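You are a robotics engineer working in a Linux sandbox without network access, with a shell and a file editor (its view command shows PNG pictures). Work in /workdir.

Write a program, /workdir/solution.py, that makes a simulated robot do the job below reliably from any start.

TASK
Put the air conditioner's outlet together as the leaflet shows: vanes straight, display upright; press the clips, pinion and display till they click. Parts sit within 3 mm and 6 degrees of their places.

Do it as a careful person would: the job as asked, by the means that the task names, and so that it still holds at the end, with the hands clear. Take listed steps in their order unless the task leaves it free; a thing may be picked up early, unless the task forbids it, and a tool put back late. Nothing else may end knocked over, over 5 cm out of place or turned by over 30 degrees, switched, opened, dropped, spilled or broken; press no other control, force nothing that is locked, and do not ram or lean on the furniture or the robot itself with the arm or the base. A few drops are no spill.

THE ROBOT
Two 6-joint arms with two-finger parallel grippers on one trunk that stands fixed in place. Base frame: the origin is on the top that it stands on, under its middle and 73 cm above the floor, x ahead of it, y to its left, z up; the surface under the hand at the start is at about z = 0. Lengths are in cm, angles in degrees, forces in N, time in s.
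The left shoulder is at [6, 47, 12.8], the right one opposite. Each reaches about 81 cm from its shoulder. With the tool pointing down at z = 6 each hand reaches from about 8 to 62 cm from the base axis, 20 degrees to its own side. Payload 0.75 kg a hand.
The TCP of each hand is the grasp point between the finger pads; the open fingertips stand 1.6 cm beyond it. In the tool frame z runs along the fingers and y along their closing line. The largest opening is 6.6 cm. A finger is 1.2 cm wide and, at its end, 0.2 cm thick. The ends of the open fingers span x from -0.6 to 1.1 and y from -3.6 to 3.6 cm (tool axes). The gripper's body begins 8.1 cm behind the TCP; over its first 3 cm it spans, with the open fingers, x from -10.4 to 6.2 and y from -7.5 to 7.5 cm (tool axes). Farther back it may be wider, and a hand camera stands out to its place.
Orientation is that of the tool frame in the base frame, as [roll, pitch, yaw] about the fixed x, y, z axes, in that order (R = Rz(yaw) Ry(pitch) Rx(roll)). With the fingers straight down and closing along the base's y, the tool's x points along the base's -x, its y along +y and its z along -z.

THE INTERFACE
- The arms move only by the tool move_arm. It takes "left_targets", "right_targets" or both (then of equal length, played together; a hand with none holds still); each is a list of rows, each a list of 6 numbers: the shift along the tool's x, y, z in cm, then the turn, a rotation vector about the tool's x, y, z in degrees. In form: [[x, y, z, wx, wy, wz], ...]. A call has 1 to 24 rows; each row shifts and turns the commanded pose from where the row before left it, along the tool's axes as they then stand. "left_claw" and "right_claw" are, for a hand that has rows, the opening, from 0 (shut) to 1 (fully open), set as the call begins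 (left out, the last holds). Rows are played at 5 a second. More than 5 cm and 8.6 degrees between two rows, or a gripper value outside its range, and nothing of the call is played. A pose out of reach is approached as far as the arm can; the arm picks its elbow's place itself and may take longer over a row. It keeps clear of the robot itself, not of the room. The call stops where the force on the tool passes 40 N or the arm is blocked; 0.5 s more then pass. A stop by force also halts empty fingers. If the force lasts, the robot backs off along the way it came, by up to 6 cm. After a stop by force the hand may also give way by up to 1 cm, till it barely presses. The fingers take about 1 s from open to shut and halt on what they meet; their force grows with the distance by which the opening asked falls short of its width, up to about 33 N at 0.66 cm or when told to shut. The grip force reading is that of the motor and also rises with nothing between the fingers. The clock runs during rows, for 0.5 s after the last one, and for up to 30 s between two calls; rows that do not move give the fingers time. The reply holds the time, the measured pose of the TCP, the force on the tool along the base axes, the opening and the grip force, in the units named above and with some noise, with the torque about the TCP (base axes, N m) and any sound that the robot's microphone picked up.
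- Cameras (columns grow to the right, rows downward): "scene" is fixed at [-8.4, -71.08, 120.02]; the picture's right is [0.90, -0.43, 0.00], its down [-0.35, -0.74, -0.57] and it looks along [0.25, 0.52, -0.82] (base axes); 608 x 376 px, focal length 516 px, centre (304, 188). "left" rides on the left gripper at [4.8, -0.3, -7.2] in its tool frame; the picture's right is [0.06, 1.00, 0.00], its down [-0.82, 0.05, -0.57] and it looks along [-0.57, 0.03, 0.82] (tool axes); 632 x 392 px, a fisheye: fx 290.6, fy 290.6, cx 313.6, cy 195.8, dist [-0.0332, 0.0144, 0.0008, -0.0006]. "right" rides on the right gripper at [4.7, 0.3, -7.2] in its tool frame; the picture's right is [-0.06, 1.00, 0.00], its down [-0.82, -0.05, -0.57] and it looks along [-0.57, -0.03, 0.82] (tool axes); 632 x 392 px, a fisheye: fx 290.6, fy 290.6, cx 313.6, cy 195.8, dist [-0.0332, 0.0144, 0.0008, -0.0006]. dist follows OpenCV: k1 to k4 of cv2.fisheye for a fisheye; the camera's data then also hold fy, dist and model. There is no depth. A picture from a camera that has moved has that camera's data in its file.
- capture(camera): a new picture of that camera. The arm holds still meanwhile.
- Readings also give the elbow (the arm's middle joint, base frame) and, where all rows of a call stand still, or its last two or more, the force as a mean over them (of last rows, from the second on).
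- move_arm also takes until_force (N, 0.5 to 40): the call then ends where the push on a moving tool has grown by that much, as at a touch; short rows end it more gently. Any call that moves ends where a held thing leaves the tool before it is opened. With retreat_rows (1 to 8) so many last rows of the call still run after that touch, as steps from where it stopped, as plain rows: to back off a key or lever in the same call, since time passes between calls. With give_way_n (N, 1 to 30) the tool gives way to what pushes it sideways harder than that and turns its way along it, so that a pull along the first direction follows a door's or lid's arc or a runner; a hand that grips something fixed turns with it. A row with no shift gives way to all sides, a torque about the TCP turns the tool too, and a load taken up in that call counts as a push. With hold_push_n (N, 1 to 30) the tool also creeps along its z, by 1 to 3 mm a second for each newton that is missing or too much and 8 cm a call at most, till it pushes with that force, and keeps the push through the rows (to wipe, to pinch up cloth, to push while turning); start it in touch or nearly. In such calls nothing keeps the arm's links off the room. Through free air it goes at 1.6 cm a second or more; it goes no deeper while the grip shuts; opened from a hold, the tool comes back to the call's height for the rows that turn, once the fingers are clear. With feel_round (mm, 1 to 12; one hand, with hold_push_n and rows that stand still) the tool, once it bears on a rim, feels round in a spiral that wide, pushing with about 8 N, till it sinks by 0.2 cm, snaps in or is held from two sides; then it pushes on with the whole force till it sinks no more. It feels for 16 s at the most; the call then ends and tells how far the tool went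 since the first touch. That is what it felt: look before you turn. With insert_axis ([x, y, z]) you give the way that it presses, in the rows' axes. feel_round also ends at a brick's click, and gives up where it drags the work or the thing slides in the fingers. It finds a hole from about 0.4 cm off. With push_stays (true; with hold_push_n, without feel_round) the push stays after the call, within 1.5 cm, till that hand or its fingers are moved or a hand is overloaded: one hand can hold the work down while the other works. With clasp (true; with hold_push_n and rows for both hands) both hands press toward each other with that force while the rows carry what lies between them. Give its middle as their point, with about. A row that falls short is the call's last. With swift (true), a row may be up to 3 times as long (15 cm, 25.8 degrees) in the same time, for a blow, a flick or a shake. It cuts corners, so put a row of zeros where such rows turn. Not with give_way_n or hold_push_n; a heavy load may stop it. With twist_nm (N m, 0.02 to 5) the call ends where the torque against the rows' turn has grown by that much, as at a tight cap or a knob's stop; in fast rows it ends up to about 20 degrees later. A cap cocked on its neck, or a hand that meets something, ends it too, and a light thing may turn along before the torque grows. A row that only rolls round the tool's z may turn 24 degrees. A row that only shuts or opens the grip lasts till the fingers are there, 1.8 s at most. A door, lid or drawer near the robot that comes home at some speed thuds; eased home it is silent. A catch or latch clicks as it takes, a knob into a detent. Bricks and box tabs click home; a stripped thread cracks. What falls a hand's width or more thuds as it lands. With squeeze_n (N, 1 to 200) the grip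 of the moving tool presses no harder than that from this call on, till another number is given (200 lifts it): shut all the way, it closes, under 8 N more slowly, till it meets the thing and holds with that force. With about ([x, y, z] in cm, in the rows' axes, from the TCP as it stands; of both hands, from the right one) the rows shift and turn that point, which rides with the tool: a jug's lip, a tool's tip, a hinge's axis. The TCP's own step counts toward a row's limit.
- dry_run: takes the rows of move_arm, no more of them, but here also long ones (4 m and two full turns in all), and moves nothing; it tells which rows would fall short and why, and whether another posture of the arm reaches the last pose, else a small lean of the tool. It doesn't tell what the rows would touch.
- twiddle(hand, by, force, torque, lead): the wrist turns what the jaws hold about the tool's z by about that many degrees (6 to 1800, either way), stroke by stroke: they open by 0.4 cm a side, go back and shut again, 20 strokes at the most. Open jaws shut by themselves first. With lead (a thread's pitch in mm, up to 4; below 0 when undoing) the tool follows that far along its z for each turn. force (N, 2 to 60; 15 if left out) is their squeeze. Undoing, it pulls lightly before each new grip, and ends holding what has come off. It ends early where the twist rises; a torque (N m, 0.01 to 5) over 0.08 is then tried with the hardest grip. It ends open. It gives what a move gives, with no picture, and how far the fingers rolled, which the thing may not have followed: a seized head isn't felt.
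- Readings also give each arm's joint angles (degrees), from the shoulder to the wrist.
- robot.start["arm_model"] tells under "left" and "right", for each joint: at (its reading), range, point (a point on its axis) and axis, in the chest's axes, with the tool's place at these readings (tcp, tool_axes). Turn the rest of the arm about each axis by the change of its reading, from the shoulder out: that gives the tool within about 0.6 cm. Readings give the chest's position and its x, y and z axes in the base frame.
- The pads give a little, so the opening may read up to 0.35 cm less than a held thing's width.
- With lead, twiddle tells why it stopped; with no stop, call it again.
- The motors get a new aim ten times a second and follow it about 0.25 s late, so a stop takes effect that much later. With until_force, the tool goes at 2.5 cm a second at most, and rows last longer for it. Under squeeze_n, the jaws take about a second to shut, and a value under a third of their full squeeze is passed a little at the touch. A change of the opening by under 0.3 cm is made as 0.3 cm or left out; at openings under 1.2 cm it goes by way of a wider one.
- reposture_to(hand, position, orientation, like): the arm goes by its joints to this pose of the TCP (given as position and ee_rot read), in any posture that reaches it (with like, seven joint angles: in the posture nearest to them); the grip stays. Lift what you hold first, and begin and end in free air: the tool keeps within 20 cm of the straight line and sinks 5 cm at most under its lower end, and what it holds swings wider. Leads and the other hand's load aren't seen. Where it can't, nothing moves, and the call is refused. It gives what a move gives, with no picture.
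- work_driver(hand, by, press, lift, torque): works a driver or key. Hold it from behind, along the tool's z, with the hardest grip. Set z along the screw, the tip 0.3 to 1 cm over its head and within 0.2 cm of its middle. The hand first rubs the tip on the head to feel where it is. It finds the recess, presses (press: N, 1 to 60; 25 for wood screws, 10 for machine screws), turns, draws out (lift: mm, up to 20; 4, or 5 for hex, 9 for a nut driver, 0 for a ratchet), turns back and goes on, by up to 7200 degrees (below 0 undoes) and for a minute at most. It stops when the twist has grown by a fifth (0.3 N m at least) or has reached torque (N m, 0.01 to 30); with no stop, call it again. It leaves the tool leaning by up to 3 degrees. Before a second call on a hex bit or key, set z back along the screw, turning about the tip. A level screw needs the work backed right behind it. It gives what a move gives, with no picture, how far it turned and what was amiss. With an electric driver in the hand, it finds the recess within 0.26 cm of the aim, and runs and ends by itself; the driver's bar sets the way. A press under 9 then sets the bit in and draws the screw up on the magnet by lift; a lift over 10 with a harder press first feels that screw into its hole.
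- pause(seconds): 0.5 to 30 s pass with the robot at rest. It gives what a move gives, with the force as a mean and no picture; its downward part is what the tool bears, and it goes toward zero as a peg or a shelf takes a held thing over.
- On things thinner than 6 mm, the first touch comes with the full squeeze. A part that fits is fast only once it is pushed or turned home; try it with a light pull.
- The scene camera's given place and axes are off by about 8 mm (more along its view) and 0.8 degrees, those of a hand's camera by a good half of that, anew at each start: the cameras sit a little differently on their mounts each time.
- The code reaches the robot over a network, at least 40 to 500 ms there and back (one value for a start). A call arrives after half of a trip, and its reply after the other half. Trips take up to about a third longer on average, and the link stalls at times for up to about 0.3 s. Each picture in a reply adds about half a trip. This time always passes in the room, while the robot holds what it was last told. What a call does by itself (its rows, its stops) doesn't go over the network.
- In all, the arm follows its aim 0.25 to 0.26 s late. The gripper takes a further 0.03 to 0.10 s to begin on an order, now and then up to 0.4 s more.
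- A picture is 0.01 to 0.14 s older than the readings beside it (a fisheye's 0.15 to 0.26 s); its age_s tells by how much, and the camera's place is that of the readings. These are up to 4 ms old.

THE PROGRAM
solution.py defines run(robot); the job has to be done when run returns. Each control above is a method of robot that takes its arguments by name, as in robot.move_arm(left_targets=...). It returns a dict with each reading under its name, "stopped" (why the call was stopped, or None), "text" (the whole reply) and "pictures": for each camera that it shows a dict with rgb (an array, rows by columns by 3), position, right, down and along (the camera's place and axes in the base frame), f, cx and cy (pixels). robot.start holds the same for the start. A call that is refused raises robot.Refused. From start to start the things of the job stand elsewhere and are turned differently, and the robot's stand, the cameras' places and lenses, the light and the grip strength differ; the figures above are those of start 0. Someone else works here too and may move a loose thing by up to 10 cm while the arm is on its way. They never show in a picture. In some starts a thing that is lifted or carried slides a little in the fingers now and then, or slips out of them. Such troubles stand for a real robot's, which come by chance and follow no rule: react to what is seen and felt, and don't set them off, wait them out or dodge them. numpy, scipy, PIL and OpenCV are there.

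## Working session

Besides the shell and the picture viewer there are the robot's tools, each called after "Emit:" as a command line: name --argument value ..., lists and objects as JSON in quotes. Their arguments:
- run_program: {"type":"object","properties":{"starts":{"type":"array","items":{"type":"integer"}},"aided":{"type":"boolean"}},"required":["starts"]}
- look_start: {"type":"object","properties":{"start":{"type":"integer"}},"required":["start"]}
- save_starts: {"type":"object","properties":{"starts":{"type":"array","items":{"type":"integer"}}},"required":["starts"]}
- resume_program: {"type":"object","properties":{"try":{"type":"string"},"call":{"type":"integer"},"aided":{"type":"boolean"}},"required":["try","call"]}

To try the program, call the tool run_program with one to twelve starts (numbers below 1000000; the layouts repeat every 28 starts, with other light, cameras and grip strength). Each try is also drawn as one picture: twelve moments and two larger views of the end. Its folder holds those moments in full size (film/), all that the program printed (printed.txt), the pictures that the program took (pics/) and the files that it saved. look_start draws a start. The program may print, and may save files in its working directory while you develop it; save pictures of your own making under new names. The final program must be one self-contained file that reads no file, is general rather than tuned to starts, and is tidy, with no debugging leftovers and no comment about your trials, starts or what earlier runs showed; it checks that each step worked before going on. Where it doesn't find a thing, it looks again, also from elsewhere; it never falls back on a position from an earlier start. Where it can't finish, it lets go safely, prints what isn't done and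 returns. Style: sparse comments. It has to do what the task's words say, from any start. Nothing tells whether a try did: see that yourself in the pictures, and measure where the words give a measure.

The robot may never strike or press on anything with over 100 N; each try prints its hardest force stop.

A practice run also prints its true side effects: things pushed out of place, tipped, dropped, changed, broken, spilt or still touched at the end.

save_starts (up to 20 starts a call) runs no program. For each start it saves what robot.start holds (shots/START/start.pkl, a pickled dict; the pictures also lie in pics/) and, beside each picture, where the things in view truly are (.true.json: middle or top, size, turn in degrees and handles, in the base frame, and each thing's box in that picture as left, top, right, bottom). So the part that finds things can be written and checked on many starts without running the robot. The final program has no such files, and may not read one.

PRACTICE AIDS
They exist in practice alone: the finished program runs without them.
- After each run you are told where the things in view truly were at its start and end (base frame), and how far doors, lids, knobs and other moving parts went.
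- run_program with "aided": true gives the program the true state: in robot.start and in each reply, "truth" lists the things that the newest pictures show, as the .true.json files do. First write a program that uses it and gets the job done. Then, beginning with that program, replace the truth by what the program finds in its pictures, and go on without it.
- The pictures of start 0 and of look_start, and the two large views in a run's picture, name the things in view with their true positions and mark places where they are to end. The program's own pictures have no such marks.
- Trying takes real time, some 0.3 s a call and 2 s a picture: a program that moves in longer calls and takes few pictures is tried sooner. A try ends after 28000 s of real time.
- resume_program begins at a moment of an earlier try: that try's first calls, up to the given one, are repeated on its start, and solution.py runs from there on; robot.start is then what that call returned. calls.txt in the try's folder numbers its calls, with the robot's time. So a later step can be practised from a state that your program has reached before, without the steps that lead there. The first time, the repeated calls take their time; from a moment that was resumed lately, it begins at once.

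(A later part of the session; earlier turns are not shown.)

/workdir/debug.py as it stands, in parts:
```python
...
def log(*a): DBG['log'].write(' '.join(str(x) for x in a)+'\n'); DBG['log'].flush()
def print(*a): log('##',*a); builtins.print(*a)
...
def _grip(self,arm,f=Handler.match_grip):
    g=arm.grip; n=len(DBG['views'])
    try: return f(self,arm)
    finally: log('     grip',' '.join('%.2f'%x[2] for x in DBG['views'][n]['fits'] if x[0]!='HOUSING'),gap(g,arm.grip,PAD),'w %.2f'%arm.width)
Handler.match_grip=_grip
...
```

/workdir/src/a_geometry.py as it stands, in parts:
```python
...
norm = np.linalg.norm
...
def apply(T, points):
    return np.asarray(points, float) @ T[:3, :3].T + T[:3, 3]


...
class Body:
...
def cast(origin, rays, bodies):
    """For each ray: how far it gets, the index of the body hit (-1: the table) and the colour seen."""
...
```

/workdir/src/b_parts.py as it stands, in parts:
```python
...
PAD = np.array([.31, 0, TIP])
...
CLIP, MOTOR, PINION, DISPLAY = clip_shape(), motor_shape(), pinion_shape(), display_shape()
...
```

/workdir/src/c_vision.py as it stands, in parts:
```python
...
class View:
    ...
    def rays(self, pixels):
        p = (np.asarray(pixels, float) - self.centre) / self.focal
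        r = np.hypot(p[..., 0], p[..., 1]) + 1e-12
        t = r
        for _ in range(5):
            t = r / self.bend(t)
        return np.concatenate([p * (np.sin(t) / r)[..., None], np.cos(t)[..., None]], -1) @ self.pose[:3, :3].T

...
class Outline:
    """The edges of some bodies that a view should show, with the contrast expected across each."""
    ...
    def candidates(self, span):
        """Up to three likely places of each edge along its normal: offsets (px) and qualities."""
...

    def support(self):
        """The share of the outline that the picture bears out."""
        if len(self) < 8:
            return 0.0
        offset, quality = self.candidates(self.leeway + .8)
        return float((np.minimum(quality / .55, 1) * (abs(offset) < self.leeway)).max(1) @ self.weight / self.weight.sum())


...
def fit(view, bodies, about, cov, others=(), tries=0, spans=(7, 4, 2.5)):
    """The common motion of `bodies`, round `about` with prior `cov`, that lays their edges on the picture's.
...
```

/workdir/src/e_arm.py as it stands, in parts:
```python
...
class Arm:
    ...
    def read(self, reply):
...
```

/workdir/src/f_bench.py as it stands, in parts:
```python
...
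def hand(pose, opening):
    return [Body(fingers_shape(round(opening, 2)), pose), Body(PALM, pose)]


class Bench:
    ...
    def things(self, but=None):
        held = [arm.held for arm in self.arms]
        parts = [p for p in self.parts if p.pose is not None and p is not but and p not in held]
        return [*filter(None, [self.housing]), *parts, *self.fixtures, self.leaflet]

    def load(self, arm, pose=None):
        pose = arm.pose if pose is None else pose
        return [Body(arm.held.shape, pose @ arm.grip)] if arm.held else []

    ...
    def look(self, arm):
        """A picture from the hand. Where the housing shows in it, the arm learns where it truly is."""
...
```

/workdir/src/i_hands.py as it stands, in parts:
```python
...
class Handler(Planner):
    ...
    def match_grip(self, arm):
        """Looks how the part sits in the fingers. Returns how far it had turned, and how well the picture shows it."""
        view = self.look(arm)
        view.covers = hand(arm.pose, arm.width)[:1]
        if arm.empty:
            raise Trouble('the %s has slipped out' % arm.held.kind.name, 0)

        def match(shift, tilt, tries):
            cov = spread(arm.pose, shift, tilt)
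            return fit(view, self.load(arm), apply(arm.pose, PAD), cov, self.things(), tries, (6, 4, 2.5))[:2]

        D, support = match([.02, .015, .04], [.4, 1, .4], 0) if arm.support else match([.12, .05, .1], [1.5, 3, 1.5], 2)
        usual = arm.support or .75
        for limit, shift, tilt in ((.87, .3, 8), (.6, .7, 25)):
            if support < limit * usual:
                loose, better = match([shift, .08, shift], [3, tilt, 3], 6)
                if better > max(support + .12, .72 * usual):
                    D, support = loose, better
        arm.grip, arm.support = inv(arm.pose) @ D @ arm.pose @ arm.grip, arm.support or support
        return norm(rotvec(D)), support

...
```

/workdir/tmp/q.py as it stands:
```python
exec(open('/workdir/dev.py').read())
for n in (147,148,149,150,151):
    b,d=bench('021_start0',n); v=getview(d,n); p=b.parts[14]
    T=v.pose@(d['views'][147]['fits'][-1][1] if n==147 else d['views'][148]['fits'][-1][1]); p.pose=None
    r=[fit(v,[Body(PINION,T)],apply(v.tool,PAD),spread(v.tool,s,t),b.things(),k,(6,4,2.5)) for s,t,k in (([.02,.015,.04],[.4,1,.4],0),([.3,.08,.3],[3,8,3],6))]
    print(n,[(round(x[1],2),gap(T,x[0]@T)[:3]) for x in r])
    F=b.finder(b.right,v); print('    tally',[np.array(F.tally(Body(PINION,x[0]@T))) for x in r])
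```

```bash
cd /workdir && python3 - <<'E'
def sub(f,a,b):
    s=open(f).read(); assert s.count(a)==1,(f,a,s.count(a)); open(f,'w').write(s.replace(a,b))
sub('src/c_vision.py','''    def support(self):
        """The share of the outline that the picture bears out."""
        if len(self) < 8:
            return 0.0
        offset, quality = self.candidates(self.leeway + .8)
        return float((np.minimum(quality / .55, 1) * (abs(offset) < self.leeway)).max(1) @ self.weight / self.weight.sum())
''','''    def support(self, behind=()):
        """The share of the outline that the picture bears out; the edges of the bodies `behind` count for little."""
        if len(self) < 8:
            return 0.0
        offset, quality = self.candidates(self.leeway + .8)
        weight = self.weight
        if behind:
            one, other = (cast(self.view.eye, self.view.rays(self.pixels + k * self.normals), behind)[2] for k in (-4, 4))
            weight = np.where(norm(one - other, axis=1) > 20, .1 * weight, weight)
        return float((np.minimum(quality / .55, 1) * (abs(offset) < self.leeway)).max(1) @ weight / weight.sum())
''')
sub('src/i_hands.py','''            return fit(view, self.load(arm), apply(arm.pose, PAD), cov, self.things(), tries, (6, 4, 2.5))[:2]
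''','''            D = fit(view, self.load(arm), apply(arm.pose, PAD), cov, things, tries, (6, 4, 2.5))[0]
            return D, Outline(view, self.load(arm, D @ arm.pose), things).support(things)
''')
sub('src/i_hands.py','''        view = self.look(arm)
        view.covers = hand(arm.pose, arm.width)[:1]
        if arm.empty:''','''        view, things = self.look(arm), self.things()
        view.covers = hand(arm.pose, arm.width)[:1]
        if arm.empty:''')
sub('src/i_hands.py',"better > max(support + .12, .72 * usual)","better > max(support + .15, .7 * usual)")
sub('debug.py',"    try: return f(self,arm)\n    finally: log('     grip',","    r=(0,0)\n    try: r=f(self,arm); return r\n    finally: log('     grip %.2f of'%r[1],")
E
export OMP_NUM_THREADS=1 OPENBLAS_NUM_THREADS=1; sed -i '$d' tmp/q.py; cat >> tmp/q.py <<'E'
    print('    own',[round(Outline(v,[Body(PINION,x[0]@T)],b.things()).support(b.things()),2) for x in r])
E
python3 tmp/q.py; python3 build.py debug.py
```

```text
147 [(0.93, array([-0., -0.,  0.])), (0.9, array([-0.01, -0.09,  0.02]))]
    own [0.93, 0.9]
148 [(0.82, array([ 0.,  0., -0.])), (0.81, array([ 0.01, -0.01,  0.12]))]
    own [0.82, 0.81]
149 [(0.6, array([ 0., -0.,  0.])), (0.7, array([-0.31, -0.53, -0.04]))]
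    own [0.5, 0.34]
150 [(0.6, array([ 0., -0., -0.])), (0.63, array([-0.25, -0.42,  0.  ]))]
    own [0.57, 0.33]
151 [(0.58, array([0., 0., 0.])), (0.64, array([-0.  , -0.01, -0.02]))]
    own [0.58, 0.63]
```

Emit:
run_program --starts '[28,29,35,38,39,41,44,55]'

```text
start 28: the program ran to its end; ended at 447 s after 254 calls; force stops 0; side effects: none; picture: runs/022_start28/film.png
truly, at the start (base frame, cm): air vane middle [22.9, 42.9, 3.5], turned -76.0 degrees; air vane middle [23.9, 38.8, 3.5], turned -76.0 degrees; air vane middle [24.9, 34.7, 3.5], turned -76.0 degrees; air vane middle [26.0, 30.6, 3.5], turned -76.0 degrees; air vane middle [31.4, 45.0, 3.5], turned -76.0 degrees; air vane middle [32.4, 40.9, 3.5], turned -76.0 degrees; air vane middle [33.5, 36.9, 3.5], turned -76.0 degrees; air vane middle [34.5, 32.8, 3.5], turned -76.0 degrees; link bar middle [14.5, -24.4, 1.2], turned -15.0 degrees; link bar middle [38.8, -30.8, 1.2], turned -8.0 degrees; louvre flap middle [41.8, 5.3, 1.6], turned -98.0 degrees; swing motor middle [8.5, -12.9, 1.5], turned 8.0 degrees; bearing clip middle [38.3, -26.1, 0.6], turned -58.0 degrees; bearing clip middle [13.1, 4.2, 0.6], turned 68.0 degrees; drive pinion middle [55.0, -31.3, 0.9], turned -172.0 degrees; display module middle [32.3, -41.0, 1.1], turned 98.0 degrees
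truly, at the end (base frame, cm): air vane middle [22.9, 42.9, 3.5], turned -76.0 degrees; air vane middle [23.9, 38.8, 3.5], turned -76.0 degrees; air vane middle [24.9, 34.7, 3.5], turned -76.0 degrees; air vane middle [26.0, 30.6, 3.5], turned -76.0 degrees; air vane middle [31.4, 45.0, 3.5], turned -76.0 degrees; air vane middle [32.4, 40.9, 3.5], turned -76.0 degrees; air vane middle [33.5, 36.9, 3.5], turned -76.0 degrees; air vane middle [34.5, 32.8, 3.5], turned -76.0 degrees; link bar middle [14.5, -24.4, 1.2], turned -15.0 degrees; link bar middle [38.8, -30.8, 1.2], turned -8.0 degrees; louvre flap middle [41.8, 5.3, 1.6], turned -98.0 degrees; swing motor middle [8.5, -12.9, 1.5], turned 8.0 degrees; bearing clip middle [38.3, -26.1, 0.6], turned -58.0 degrees; bearing clip middle [13.1, 4.2, 0.6], turned 68.0 degrees; drive pinion middle [55.0, -31.3, 0.9], turned -172.0 degrees; display module middle [32.3, -41.0, 1.1], turned 98.0 degrees
line 1597, in confirm
    if not self.track(arm, self.look(arm), part, least=.25 if part.faint else .4):
           ~~~~~~~~~~^^^^^^^^^^^^^^^^^^^^^^^^^^^^^^^^^^^^^^^^^^^^^^^^^^^^^^^^^^^^
TypeError: _track() got an unexpected keyword argument 'least'

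cpu 81 calls 196 pics 58 clock 446

start 29: the program did not end by itself; ended at 404 s after 245 calls; force stops 0; side effects: none; picture: runs/022_start29/film.png
truly, at the start (base frame, cm): air vane middle [25.8, 39.6, 3.5], turned -99.0 degrees; air vane middle [25.2, 35.4, 3.5], turned -99.0 degrees; air vane middle [24.5, 31.3, 3.5], turned -99.0 degrees; air vane middle [23.9, 27.1, 3.5], turned -99.0 degrees; air vane middle [34.5, 38.2, 3.5], turned -99.0 degrees; air vane middle [33.9, 34.1, 3.5], turned -99.0 degrees; air vane middle [33.2, 29.9, 3.5], turned -99.0 degrees; air vane middle [32.6, 25.8, 3.5], turned -99.0 degrees; link bar middle [8.7, -19.8, 1.2], turned 136.0 degrees; link bar middle [21.1, -26.0, 1.9], turned 55.0 degrees; louvre flap middle [33.9, -2.4, 1.6], turned -87.0 degrees; swing motor middle [-1.8, -19.0, 1.5], turned 76.0 degrees; bearing clip middle [40.9, -28.4, 0.6], turned 175.0 degrees; bearing clip middle [29.7, -34.2, 0.6], turned -49.0 degrees; drive pinion middle [55.1, -19.6, 0.9], turned 117.0 degrees; display module middle [32.4, -25.2, 1.1], turned -128.0 degrees
truly, at the end (base frame, cm): air vane middle [25.8, 39.6, 3.5], turned -99.0 degrees; air vane middle [25.2, 35.4, 3.5], turned -99.0 degrees; air vane middle [24.5, 31.3, 3.5], turned -99.0 degrees; air vane middle [23.9, 27.1, 3.5], turned -99.0 degrees; air vane middle [34.5, 38.2, 3.5], turned -99.0 degrees; air vane middle [33.9, 34.1, 3.5], turned -99.0 degrees; air vane middle [33.2, 29.9, 3.5], turned -99.0 degrees; air vane middle [32.6, 25.8, 3.5], turned -99.0 degrees; link bar middle [8.7, -19.8, 1.2], turned 136.0 degrees; link bar middle [21.1, -26.0, 1.9], turned 55.0 degrees; louvre flap middle [33.9, -2.4, 1.6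], turned -87.0 degrees; swing motor middle [-1.8, -19.0, 1.5], turned 76.0 degrees; bearing clip middle [40.9, -28.4, 0.6], turned 175.0 degrees; bearing clip middle [29.7, -34.2, 0.6], turned -49.0 degrees; drive pinion middle [55.1, -19.6, 0.9], turned 117.0 degrees; display module middle [32.4, -25.2, 1.1], turned -128.0 degrees

start 35: the program ran to its end; ended at 387 s after 245 calls; force stops 0; side effects: none; picture: runs/022_start35/film.png
truly, at the start (base frame, cm): air vane middle [19.6, 38.2, 3.5], turned -70.0 degrees; air vane middle [21.0, 34.3, 3.5], turned -70.0 degrees; air vane middle [22.4, 30.3, 3.5], turned -70.0 degrees; air vane middle [23.9, 26.4, 3.5], turned -70.0 degrees; air vane middle [27.8, 41.2, 3.5], turned -70.0 degrees; air vane middle [29.3, 37.3, 3.5], turned -70.0 degrees; air vane middle [30.7, 33.3, 3.5], turned -70.0 degrees; air vane middle [32.1, 29.4, 3.5], turned -70.0 degrees; link bar middle [51.4, -29.1, 1.2], turned -166.0 degrees; link bar middle [26.5, 5.3, 2.0], turned -84.0 degrees; louvre flap middle [40.4, 3.5, 1.6], turned -89.0 degrees; swing motor middle [57.3, -37.5, 1.5], turned 149.0 degrees; bearing clip middle [18.6, -45.9, 0.6], turned 72.0 degrees; bearing clip middle [39.7, -22.7, 0.6], turned 79.0 degrees; drive pinion middle [10.0, -34.2, 0.9], turned 65.0 degrees; display module middle [40.3, -37.9, 1.1], turned 9.0 degrees
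truly, at the end (base frame, cm): air vane middle [19.6, 38.2, 3.5], turned -70.0 degrees; air vane middle [21.0, 34.3, 3.5], turned -70.0 degrees; air vane middle [22.4, 30.3, 3.5], turned -70.0 degrees; air vane middle [23.9, 26.4, 3.5], turned -70.0 degrees; air vane middle [27.8, 41.2, 3.5], turned -70.0 degrees; air vane middle [29.3, 37.3, 3.5], turned -70.0 degrees; air vane middle [30.7, 33.3, 3.5], turned -70.0 degrees; air vane middle [32.1, 29.4, 3.5], turned -70.0 degrees; link bar middle [51.4, -29.1, 1.2], turned -166.0 degrees; link bar middle [26.5, 5.3, 2.0], turned -84.0 degrees; louvre flap middle [40.4, 3.5, 1.6], turned -89.0 degrees; swing motor middle [57.3, -37.5, 1.5], turned 149.0 degrees; bearing clip middle [18.6, -45.9, 0.6], turned 72.0 degrees; bearing clip middle [39.7, -22.7, 0.6], turned 79.0 degrees; display module middle [40.3, -37.9, 1.1], turned 9.0 degrees; louvre rest middle [40.4, 3.5, 0.6], turned -89.0 degrees
line 1597, in confirm
    if not self.track(arm, self.look(arm), part, least=.25 if part.faint else .4):
           ~~~~~~~~~~^^^^^^^^^^^^^^^^^^^^^^^^^^^^^^^^^^^^^^^^^^^^^^^^^^^^^^^^^^^^
TypeError: _track() got an unexpected keyword argument 'least'

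cpu 70 calls 185 pics 56 clock 386

start 38: the program ran to its end; ended at 373 s after 256 calls; force stops 0; side effects: none; picture: runs/022_start38/film.png
truly, at the start (base frame, cm): air vane middle [14.5, 33.7, 3.5], turned -117.0 degrees; air vane middle [12.6, 29.9, 3.5], turned -117.0 degrees; air vane middle [10.7, 26.2, 3.5], turned -117.0 degrees; air vane middle [8.9, 22.4, 3.5], turned -117.0 degrees; air vane middle [22.4, 29.7, 3.5], turned -117.0 degrees; air vane middle [20.5, 26.0, 3.5], turned -117.0 degrees; air vane middle [18.6, 22.2, 3.5], turned -117.0 degrees; air vane middle [16.7, 18.5, 3.5], turned -117.0 degrees; link bar middle [24.0, -27.9, 0.6], turned 61.0 degrees; link bar middle [19.7, -43.1, 1.2], turned 134.0 degrees; louvre flap middle [40.5, 6.6, 1.6], turned -89.0 degrees; swing motor middle [34.5, -54.1, 1.5], turned 138.0 degrees; bearing clip middle [20.7, -33.6, 0.6], turned -32.0 degrees; bearing clip middle [12.0, -29.1, 0.6], turned 158.0 degrees; drive pinion middle [15.5, -6.8, 0.9], turned -11.0 degrees; display module middle [45.3, -27.7, 1.1], turned -49.0 degrees
truly, at the end (base frame, cm): air vane middle [14.5, 33.7, 3.5], turned -117.0 degrees; air vane middle [12.6, 29.9, 3.5], turned -117.0 degrees; air vane middle [10.7, 26.2, 3.5], turned -117.0 degrees; air vane middle [8.9, 22.4, 3.5], turned -117.0 degrees; air vane middle [22.4, 29.7, 3.5], turned -117.0 degrees; air vane middle [20.5, 26.0, 3.5], turned -117.0 degrees; air vane middle [18.6, 22.2, 3.5], turned -117.0 degrees; air vane middle [16.7, 18.5, 3.5], turned -117.0 degrees; link bar middle [24.0, -27.9, 0.6], turned 61.0 degrees; link bar middle [19.7, -43.1, 1.2], turned 134.0 degrees; louvre flap middle [40.5, 6.6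, 1.6], turned -89.0 degrees; swing motor middle [34.5, -54.1, 1.5], turned 138.0 degrees; bearing clip middle [20.7, -33.6, 0.6], turned -32.0 degrees; bearing clip middle [12.0, -29.1, 0.6], turned 158.0 degrees; drive pinion middle [15.5, -6.8, 0.9], turned -11.0 degrees; display module middle [45.3, -27.7, 1.1], turned -49.0 degrees
line 1597, in confirm
    if not self.track(arm, self.look(arm), part, least=.25 if part.faint else .4):
           ~~~~~~~~~~^^^^^^^^^^^^^^^^^^^^^^^^^^^^^^^^^^^^^^^^^^^^^^^^^^^^^^^^^^^^
TypeError: _track() got an unexpected keyword argument 'least'

cpu 73 calls 193 pics 57 clock 372

start 39: the program ran to its end; ended at 476 s after 270 calls; force stops 0; side effects: none; picture: runs/022_start39/film.png
truly, at the start (base frame, cm): air vane middle [12.3, 31.8, 3.5], turned -63.0 degrees; air vane middle [14.1, 28.1, 3.5], turned -63.0 degrees; air vane middle [16.0, 24.3, 3.5], turned -63.0 degrees; air vane middle [17.9, 20.5, 3.5], turned -63.0 degrees; air vane middle [20.1, 35.7, 3.5], turned -63.0 degrees; air vane middle [22.0, 32.0, 3.5], turned -63.0 degrees; air vane middle [23.9, 28.2, 3.5], turned -63.0 degrees; air vane middle [25.8, 24.5, 3.5], turned -63.0 degrees; link bar middle [22.4, -40.7, 2.4], turned -76.0 degrees; link bar middle [51.8, -36.3, 1.2], turned 156.0 degrees; louvre flap middle [40.2, 1.4, 1.6], turned -97.0 degrees; swing motor middle [45.6, -45.6, 1.5], turned 5.0 degrees; bearing clip middle [28.8, -49.7, 0.6], turned -91.0 degrees; bearing clip middle [19.1, -7.6, 0.6], turned 31.0 degrees; drive pinion middle [40.9, -26.0, 0.9], turned 36.0 degrees; display module middle [5.6, -15.3, 1.1], turned -56.0 degrees
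truly, at the end (base frame, cm): air vane middle [12.3, 31.8, 3.5], turned -63.0 degrees; air vane middle [14.1, 28.1, 3.5], turned -63.0 degrees; air vane middle [16.0, 24.3, 3.5], turned -63.0 degrees; air vane middle [17.9, 20.5, 3.5], turned -63.0 degrees; air vane middle [20.1, 35.7, 3.5], turned -63.0 degrees; air vane middle [22.0, 32.0, 3.5], turned -63.0 degrees; air vane middle [23.9, 28.2, 3.5], turned -63.0 degrees; air vane middle [25.8, 24.5, 3.5], turned -63.0 degrees; link bar middle [22.4, -40.7, 2.4], turned -76.0 degrees; link bar middle [51.8, -36.3, 1.2], turned 156.0 degrees; louvre flap middle [40.2, 1.4, 1.6], turned -97.0 degrees; swing motor middle [45.6, -45.6, 1.5], turned 5.0 degrees; bearing clip middle [28.8, -49.7, 0.6], turned -91.0 degrees; bearing clip middle [19.1, -7.6, 0.6], turned 31.0 degrees; drive pinion middle [40.9, -26.0, 0.9], turned 36.0 degrees; display module middle [5.6, -15.3, 1.1], turned -56.0 degrees
line 1597, in confirm
    if not self.track(arm, self.look(arm), part, least=.25 if part.faint else .4):
           ~~~~~~~~~~^^^^^^^^^^^^^^^^^^^^^^^^^^^^^^^^^^^^^^^^^^^^^^^^^^^^^^^^^^^^
TypeError: _track() got an unexpected keyword argument 'least'

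cpu 88 calls 207 pics 61 clock 476

start 41: the program did not end by itself; ended at 332 s after 264 calls; force stops 0; side effects: none; picture: runs/022_start41/film.png
truly, at the start (base frame, cm): air vane middle [32.6, 41.6, 3.5], turned -90.0 degrees; air vane middle [32.6, 37.4, 3.5], turned -90.0 degrees; air vane middle [32.7, 33.2, 3.5], turned -90.0 degrees; air vane middle [32.7, 29.0, 3.5], turned -90.0 degrees; air vane middle [41.4, 41.6, 3.5], turned -90.0 degrees; air vane middle [41.4, 37.4, 3.5], turned -90.0 degrees; air vane middle [41.5, 33.2, 3.5], turned -90.0 degrees; air vane middle [41.5, 29.0, 3.5], turned -90.0 degrees; link bar middle [32.0, -45.6, 1.2], turned -20.0 degrees; link bar middle [9.2, -30.8, 1.2], turned -43.0 degrees; louvre flap middle [37.9, 4.2, 1.6], turned -86.0 degrees; bearing clip middle [38.8, -15.8, 0.6], turned -102.0 degrees; bearing clip middle [30.5, -8.1, 0.6], turned -79.0 degrees; drive pinion middle [14.4, -22.5, 0.9], turned -110.0 degrees; display module middle [36.4, -22.2, 1.1], turned -4.0 degrees; louvre rest middle [37.9, 4.2, 0.6], turned -86.0 degrees
truly, at the end (base frame, cm): air vane middle [32.6, 41.6, 3.5], turned -90.0 degrees; air vane middle [32.6, 37.4, 3.5], turned -90.0 degrees; air vane middle [32.7, 33.2, 3.5], turned -90.0 degrees; air vane middle [32.7, 29.0, 3.5], turned -90.0 degrees; air vane middle [41.4, 41.6, 3.5], turned -90.0 degrees; air vane middle [41.4, 37.4, 3.5], turned -90.0 degrees; air vane middle [41.5, 33.2, 3.5], turned -90.0 degrees; air vane middle [41.5, 29.0, 3.5], turned -90.0 degrees; link bar middle [32.0, -45.6, 1.2], turned -20.0 degrees; link bar middle [9.2, -30.8, 1.2], turned -43.0 degrees; louvre flap middle [37.9, 4.2, 1.6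], turned -86.0 degrees; bearing clip middle [38.8, -15.8, 0.6], turned -102.0 degrees; bearing clip middle [30.5, -8.1, 0.6], turned -79.0 degrees; drive pinion middle [14.4, -22.5, 0.9], turned -110.0 degrees; display module middle [36.4, -22.2, 1.1], turned -4.0 degrees; vane peg board middle [36.8, 35.3, 1.0], turned -90.0 degrees

start 44: the program did not end by itself; ended at 312 s after 248 calls; force stops 0; side effects: none; picture: runs/022_start44/film.png
truly, at the start (base frame, cm): air vane middle [16.7, 36.5, 3.5], turned -89.0 degrees; air vane middle [16.8, 32.3, 3.5], turned -89.0 degrees; air vane middle [16.9, 28.1, 3.5], turned -89.0 degrees; air vane middle [17.0, 23.9, 3.5], turned -89.0 degrees; air vane middle [25.5, 36.6, 3.5], turned -89.0 degrees; air vane middle [25.6, 32.4, 3.5], turned -89.0 degrees; air vane middle [25.7, 28.2, 3.5], turned -89.0 degrees; air vane middle [25.8, 24.0, 3.5], turned -89.0 degrees; link bar middle [26.8, -5.3, 2.0], turned -124.0 degrees; link bar middle [32.5, -35.7, 2.3], turned -30.0 degrees; louvre flap middle [40.3, -10.6, 1.6], turned -91.0 degrees; swing motor middle [42.5, -43.0, 1.5], turned 149.0 degrees; bearing clip middle [18.4, -43.6, 0.6], turned 114.0 degrees; bearing clip middle [21.3, -28.5, 0.6], turned 52.0 degrees; drive pinion middle [15.9, -20.8, 0.9], turned -144.0 degrees; display module middle [34.4, -47.9, 1.1], turned -159.0 degrees
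truly, at the end (base frame, cm): air vane middle [16.7, 36.5, 3.5], turned -89.0 degrees; air vane middle [16.8, 32.3, 3.5], turned -89.0 degrees; air vane middle [16.9, 28.1, 3.5], turned -89.0 degrees; air vane middle [17.0, 23.9, 3.5], turned -89.0 degrees; air vane middle [25.5, 36.6, 3.5], turned -89.0 degrees; air vane middle [25.6, 32.4, 3.5], turned -89.0 degrees; air vane middle [25.7, 28.2, 3.5], turned -89.0 degrees; air vane middle [25.8, 24.0, 3.5], turned -89.0 degrees; link bar middle [26.8, -5.3, 2.0], turned -124.0 degrees; link bar middle [32.5, -35.7, 2.3], turned -30.0 degrees; louvre flap middle [40.3, -10.6, 1.6], turned -91.0 degrees; swing motor middle [42.5, -43.0, 1.5], turned 149.0 degrees; bearing clip middle [18.4, -43.6, 0.6], turned 114.0 degrees; bearing clip middle [21.3, -28.5, 0.6], turned 52.0 degrees; drive pinion middle [15.9, -20.8, 0.9], turned -144.0 degrees; display module middle [34.4, -47.9, 1.1], turned -159.0 degrees

start 55: the program ran to its end; ended at 499 s after 292 calls; force stops 0; side effects: none; picture: runs/022_start55/film.png
truly, at the start (base frame, cm): air vane middle [14.5, 33.7, 3.5], turned -55.0 degrees; air vane middle [16.9, 30.3, 3.5], turned -55.0 degrees; air vane middle [19.3, 26.8, 3.5], turned -55.0 degrees; air vane middle [21.8, 23.4, 3.5], turned -55.0 degrees; air vane middle [21.7, 38.7, 3.5], turned -55.0 degrees; air vane middle [24.1, 35.3, 3.5], turned -55.0 degrees; air vane middle [26.5, 31.9, 3.5], turned -55.0 degrees; air vane middle [29.0, 28.4, 3.5], turned -55.0 degrees; link bar middle [40.6, -24.1, 1.2], turned 20.0 degrees; link bar middle [18.3, -22.4, 0.6], turned -80.0 degrees; louvre flap middle [41.4, -2.3, 1.6], turned -90.0 degrees; swing motor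 middle [35.7, -37.9, 1.5], turned -65.0 degrees; bearing clip middle [35.3, 5.7, 0.6], turned 117.0 degrees; bearing clip middle [54.5, -27.0, 0.6], turned -99.0 degrees; drive pinion middle [30.3, -44.3, 0.9], turned -155.0 degrees; display module middle [45.8, -43.8, 1.1], turned 77.0 degrees
truly, at the end (base frame, cm): air vane middle [14.5, 33.7, 3.5], turned -55.0 degrees; air vane middle [16.9, 30.3, 3.5], turned -55.0 degrees; air vane middle [19.3, 26.8, 3.5], turned -55.0 degrees; air vane middle [21.8, 23.4, 3.5], turned -55.0 degrees; air vane middle [21.7, 38.7, 3.5], turned -55.0 degrees; air vane middle [24.1, 35.3, 3.5], turned -55.0 degrees; air vane middle [26.5, 31.9, 3.5], turned -55.0 degrees; air vane middle [29.0, 28.4, 3.5], turned -55.0 degrees; link bar middle [40.6, -24.1, 1.2], turned 20.0 degrees; link bar middle [18.3, -22.4, 0.6], turned -80.0 degrees; louvre flap middle [41.4, -2.3, 1.6], turned -90.0 degrees; swing motor middle [35.7, -37.9, 1.5], turned -65.0 degrees; bearing clip middle [35.3, 5.7, 0.6], turned 117.0 degrees; bearing clip middle [54.5, -27.0, 0.6], turned -99.0 degrees; drive pinion middle [30.3, -44.3, 0.9], turned -155.0 degrees; display module middle [45.8, -43.8, 1.1], turned 77.0 degrees
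line 1597, in confirm
    if not self.track(arm, self.look(arm), part, least=.25 if part.faint else .4):
           ~~~~~~~~~~^^^^^^^^^^^^^^^^^^^^^^^^^^^^^^^^^^^^^^^^^^^^^^^^^^^^^^^^^^^^
TypeError: _track() got an unexpected keyword argument 'least'

cpu 81 calls 220 pics 64 clock 498
```

```bash
cd /workdir; ls; ls runs | tail -20; cat debug.py; wc -l src/*.py
```

```text
build.py
debug.py
dev.py
kin.py
lib0.py
pics
runs
shots
solution.py
src
src_v1
src_v2
start0
tmp
tools_m.py
017_start0
017_start21
017_start9
018_start0
019_start0
019_start21
019_start9
020_start0
020_start21
021_start0
021_start21
021_start9
022_start28
022_start29
022_start35
022_start38
022_start39
022_start41
022_start44
022_start55
import pickle,time,traceback,os,sys,builtins
np.set_printoptions(suppress=True,precision=2,linewidth=200)
NAMES={id(globals()[n]):n for n in 'HOUSING VANE BAR FLAP CLIP MOTOR PINION DISPLAY FULL_TRAY BAR_REST TRAY'.split()}
DBG=dict(n=-1,calls=0,views=[],bench=None,log=open('log.txt','w'),t=0,steps=[])
def log(*a): DBG['log'].write(' '.join(str(x) for x in a)+'\n'); DBG['log'].flush()
def print(*a): log('##',*a); builtins.print(*a)
def lean_of(T): return round(float(np.degrees(np.arctan2(-T[2, 0], -T[2, 2])))), round(float(np.degrees(np.arcsin(np.clip(abs(T[2, 1]), 0, 1)))))
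def _cap(self,f=Arm.capture):
    v=f(self); DBG['n']+=1; DBG['calls']+=1; v.number=DBG['n']; v.side=self.side; v.width=self.width; v.fits=[]
    DBG['views'].append(dict(n=v.number,call=DBG['calls'],side=v.side,width=v.width,view=v,fits=v.fits,tag='',pic=dict(rgb=cv2.imencode('.jpg',v.rgb,[1,97,cv2.IMWRITE_JPEG_SAMPLING_FACTOR,cv2.IMWRITE_JPEG_SAMPLING_FACTOR_444])[1],f=v.focal[0],fy=v.focal[1],cx=v.centre[0],cy=v.centre[1],dist=v.dist,model='fisheye')))
    for l in DBG['views'][:-1]: _close(l)
    return v
def _close(l):
    if 'view' in l:
        v=l.pop('view'); l['pose']=v.pose; l['tool']=v.pose@inv(getattr(DBG['bench'],v.side).mount); b=DBG['bench']
        l['parts']=[p.pose for p in b.parts]
Arm.capture=_cap
def _init(self,robot,f=Bench.__init__): DBG['bench']=self; f(self,robot)
Bench.__init__=_init
def fit(view,bodies,about,cov,*a,f=fit,**k):
    r=f(view,bodies,about,cov,*a,**k); n=NAMES.get(id(bodies[0].shape),'F')
    view.fits.append((n,inv(view.pose)@r[0]@bodies[0].pose,r[1])); return r
def _look(self,arm,f=Bench.look):
    before=arm.predict(arm.q); v=f(self,arm)
    if v.fits:
        n,T,s=v.fits[0]; p=apply(arm.pose,PAD)
        log('[%d %s c%d H %.2f d%s]'%(v.number,arm.side[0],DBG['calls'],s,10*gap(before,arm.pose,p)[:3]))
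    else: log('[%d %s c%d]'%(v.number,arm.side[0],DBG['calls']))
    return v
Bench.look=_look
def _read(self,reply,f=Arm.read):
    f(self,reply); DBG['calls']+=1; DBG['t']=reply.get('clock',0)
    DBG.setdefault('reads',[]).append((self.side,self.q,getattr(self,'aim',self.q),self.force,self.moment,self.pose,DBG['calls']))
    t=reply.get('text','') if reply is not self.robot.start else ''
    extra=[l for l in t.split('\n') if l and ('short' in l or not l.startswith(('left','right','chest','clock')))]
    if reply.get('stopped') or (extra and (extra!=DBG.get('extra') or 'heard' in t)): log('   REPLY',self.side,reply.get('stopped'),extra)
    DBG['extra']=extra
Arm.read=_read
def _check(self,shape,pose,*a,f=Finder.check,**k):
    s=f(self,shape,pose,*a,**k)
    if DBG.get('checks'): log('     check',NAMES.get(id(shape)),'%.2f sup %.2f shown %.2f'%(s.merit,self.view.fits[-1][2],s.shown),gap(pose,s.pose,s.middle),s.middle)
    return s
Finder.check=_check
def _track(self,arm,view,part,*a,f=Scout.track):
    DBG['checks']=True; r=f(self,arm,view,part,*a); DBG['checks']=False; return r
Scout.track=_track
def _grip(self,arm,f=Handler.match_grip):
    g=arm.grip; n=len(DBG['views'])
    r=(0,0)
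    try: r=f(self,arm); return r
    finally: log('     grip %.2f of'%r[1],' '.join('%.2f'%x[2] for x in DBG['views'][n]['fits'] if x[0]!='HOUSING'),gap(g,arm.grip,PAD),'w %.2f'%arm.width)
Handler.match_grip=_grip
def _shift(self,v,about,free=False,f=Arm.shift):
    p=apply(inv(self.pose),about); r=f(self,v,about,free); v=np.array(v,float); T=DBG.get('goal'); m=None
    if T is not None:
        m=gap(T,self.pose,apply(T,p)); R=turn(Z,self.bearing(about))[:3,:3]; m[:3]=m[:3]@R*10; v[:3]=v[:3]@R*10
        DBG['steps'].append((DBG.get('steer'),self.side,v,m,self.force,self.push))
        log('        cmd %5.1f %5.1f %5.1f | off %5.1f %5.1f %5.1f  %5.1f %5.1f %5.1f | F %5.1f %5.1f %5.1f b %.1f push %.1f'%(*v[:3],*m,*(self.force@R),self.burden,self.push))
    return r
Arm.shift=_shift
def _steer(self,T,point=PAD,step=.2,gain=.7,push=None,f=Arm.steer):
    DBG['goal']=T; DBG['steer']=DBG.get('steer',0)+1; m=gap(T,self.pose,apply(T,point)); m[:3]=m[:3]@turn(Z,self.bearing(T[:3,3]))[:3,:3]*10
    log('      steer step',step,'push',push,'from',m.round(1)); return f(self,T,point,step,gain,push)
Arm.steer=_steer
def _plan(self,part,seat,aside=False,f=Planner.plan):
    s=f(self,part,seat,aside)
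    log('PLAN %s t%.0f c%d %s from %s lean %s w %.2f -> %s lean %s slop %.0f up %.0f %s'%(seat.name,DBG['t'],DBG['calls'],s.arm.side,part.middle.round(1),lean_of(part.pose@s.grasp),s.width,s.end[:3,3].round(1),lean_of(s.end@s.grasp),norm(gap(s.end,s.place.pose)[3:]),angle(s.place.pose[:3,2],Z),'SEAT' if s.final else 'peg' if s.place.guided else ''))
    return s
Planner.plan=_plan
def _err(self,part,seat,f=Fitter.error):
    r=f(self,part,seat); log('ERROR',seat.name,r); return r
Fitter.error=_err
def _fing(self,opening,*a,f=Arm.set_fingers):
    z=self.pose; f(self,opening,*a); log('     fingers %.2f -> %.2f f %.0f moved'%(opening,self.width,self.reply[self.side+'_gripper_force']),(10*gap(z,self.pose)[:3]).round(1))
Arm.set_fingers=_fing
for _c,_n in ((Handler,'let_go'),(Handler,'insert'),(Handler,'set_down'),(Arm,'press'),(Handler,'tap_home'),(Handler,'shed'),(Handler,'take_stock'),(Fitter,'review'),(Scout,'seek'),(Scout,'inspect'),(Arm,'rise')):
    def _w(self,*a,f=getattr(_c,_n),n=_n,**k): log('   >',n); return f(self,*a,**k)
    setattr(_c,_n,_w)
def dump():
    b=DBG['bench']
    for l in DBG['views']: _close(l)
    pickle.dump(dict(H=b.housing.pose,views=DBG['views'],steps=DBG['steps'],reads=DBG['reads'],tints={a.side:np.median(a.tints,0) for a in b.arms if a.tints},parts=[(p.kind.name,p.pose) for p in b.parts],fixtures=[(NAMES.get(id(f.shape)),f.pose) for f in b.fixtures],leaflet=b.leaflet.pose),open('log.pkl','wb'))
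    print('cpu %.0f calls %d pics %d clock %.0f'%(time.process_time(),DBG['calls'],len(DBG['views']),DBG['t']))
def run(robot,f=run):
    try: f(robot)
    except Exception: log(traceback.format_exc()); print(traceback.format_exc()[-250:])
    finally: dump()

def _allowed(self,arm,path,f=Bench.allowed):
    r=f(self,arm,path)
    if not r: log('     not allowed',arm.side,arm.predict(path[-1])[:3,3].round(1))
    return r
Bench.allowed=_allowed
  257 src/a_geometry.py
  176 src/b_parts.py
  214 src/c_vision.py
  189 src/d_find.py
  263 src/e_arm.py
  214 src/f_bench.py
  142 src/g_scout.py
  125 src/h_plan.py
  184 src/i_hands.py
  127 src/j_job.py
 1891 total
```

```bash
cd /workdir; for s in 29 41 44 28; do echo == $s; ls runs/022_start$s; tail -5 runs/022_start$s/log.txt; tail -5 runs/022_start$s/printed.txt; tail -3 runs/022_start$s/calls.txt; done; free -m; cat /sys/fs/cgroup/memory.max /sys/fs/cgroup/memory.peak /sys/fs/cgroup/memory.events 2>/dev/null
```

```text
== 29
calls.txt
film
film.png
log.txt
pics
printed.txt
solution.py
[51 r c174]
[52 r c178 H 0.86 d[-0.08  0.48  0.33]]
[53 r c181 H 0.86 d[-0.08  0.01 -0.24]]
[54 l c185 H 0.79 d[ 0.12 -0.33  0.32]]
[55 l c188 H 0.75 d[-0.19  0.3  -0.07]]
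243 401.3 s move_arm
244 403.1 s pause
245 403.8 s capture
== 41
calls.txt
film
film.png
log.txt
pics
printed.txt
solution.py
[54 r c185 H 0.82 d[-0.08  0.02 -0.23]]
[55 l c189 H 0.83 d[ 0.01 -0.45  0.29]]
[56 r c193 H 0.85 d[-0.17  0.09  0.23]]
[57 l c197 H 0.84 d[-0.12  0.09 -0.22]]
[58 l c200 H 0.88 d[0.36 0.03 0.18]]
262 331.1 s move_arm
263 332.2 s pause
264 332.3 s capture
== 44
calls.txt
film
film.png
log.txt
pics
printed.txt
solution.py
[51 l c175 H 0.82 d[ 0.09 -0.15  0.03]]
[52 l c178 H 0.83 d[-0.19 -0.06  0.02]]
[53 r c182 H 0.83 d[ 0.17 -0.04 -0.01]]
[54 r c185 H 0.84 d[-0.11  0.43  0.19]]
[55 l c189 H 0.83 d[0.07 0.08 0.26]]
246 310.7 s move_arm
247 311.8 s pause
248 311.8 s capture
== 28
calls.txt
film
film.png
log.pkl
log.txt
pics
printed.txt
solution.py
    if not self.track(arm, self.look(arm), part, least=.25 if part.faint else .4):
           ~~~~~~~~~~^^^^^^^^^^^^^^^^^^^^^^^^^^^^^^^^^^^^^^^^^^^^^^^^^^^^^^^^^^^^
TypeError: _track() got an unexpected keyword argument 'least'

## cpu 81 calls 196 pics 58 clock 446
    if not self.track(arm, self.look(arm), part, least=.25 if part.faint else .4):
           ~~~~~~~~~~^^^^^^^^^^^^^^^^^^^^^^^^^^^^^^^^^^^^^^^^^^^^^^^^^^^^^^^^^^^^
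TypeError: _track() got an unexpected keyword argument 'least'

cpu 81 calls 196 pics 58 clock 446
252 444.2 s dry_run
253 445.8 s pause
254 446.4 s capture
               total        used        free      shared  buff/cache   available
Mem:            3984         273        3806          13          57        3711
Swap:              0           0           0
```

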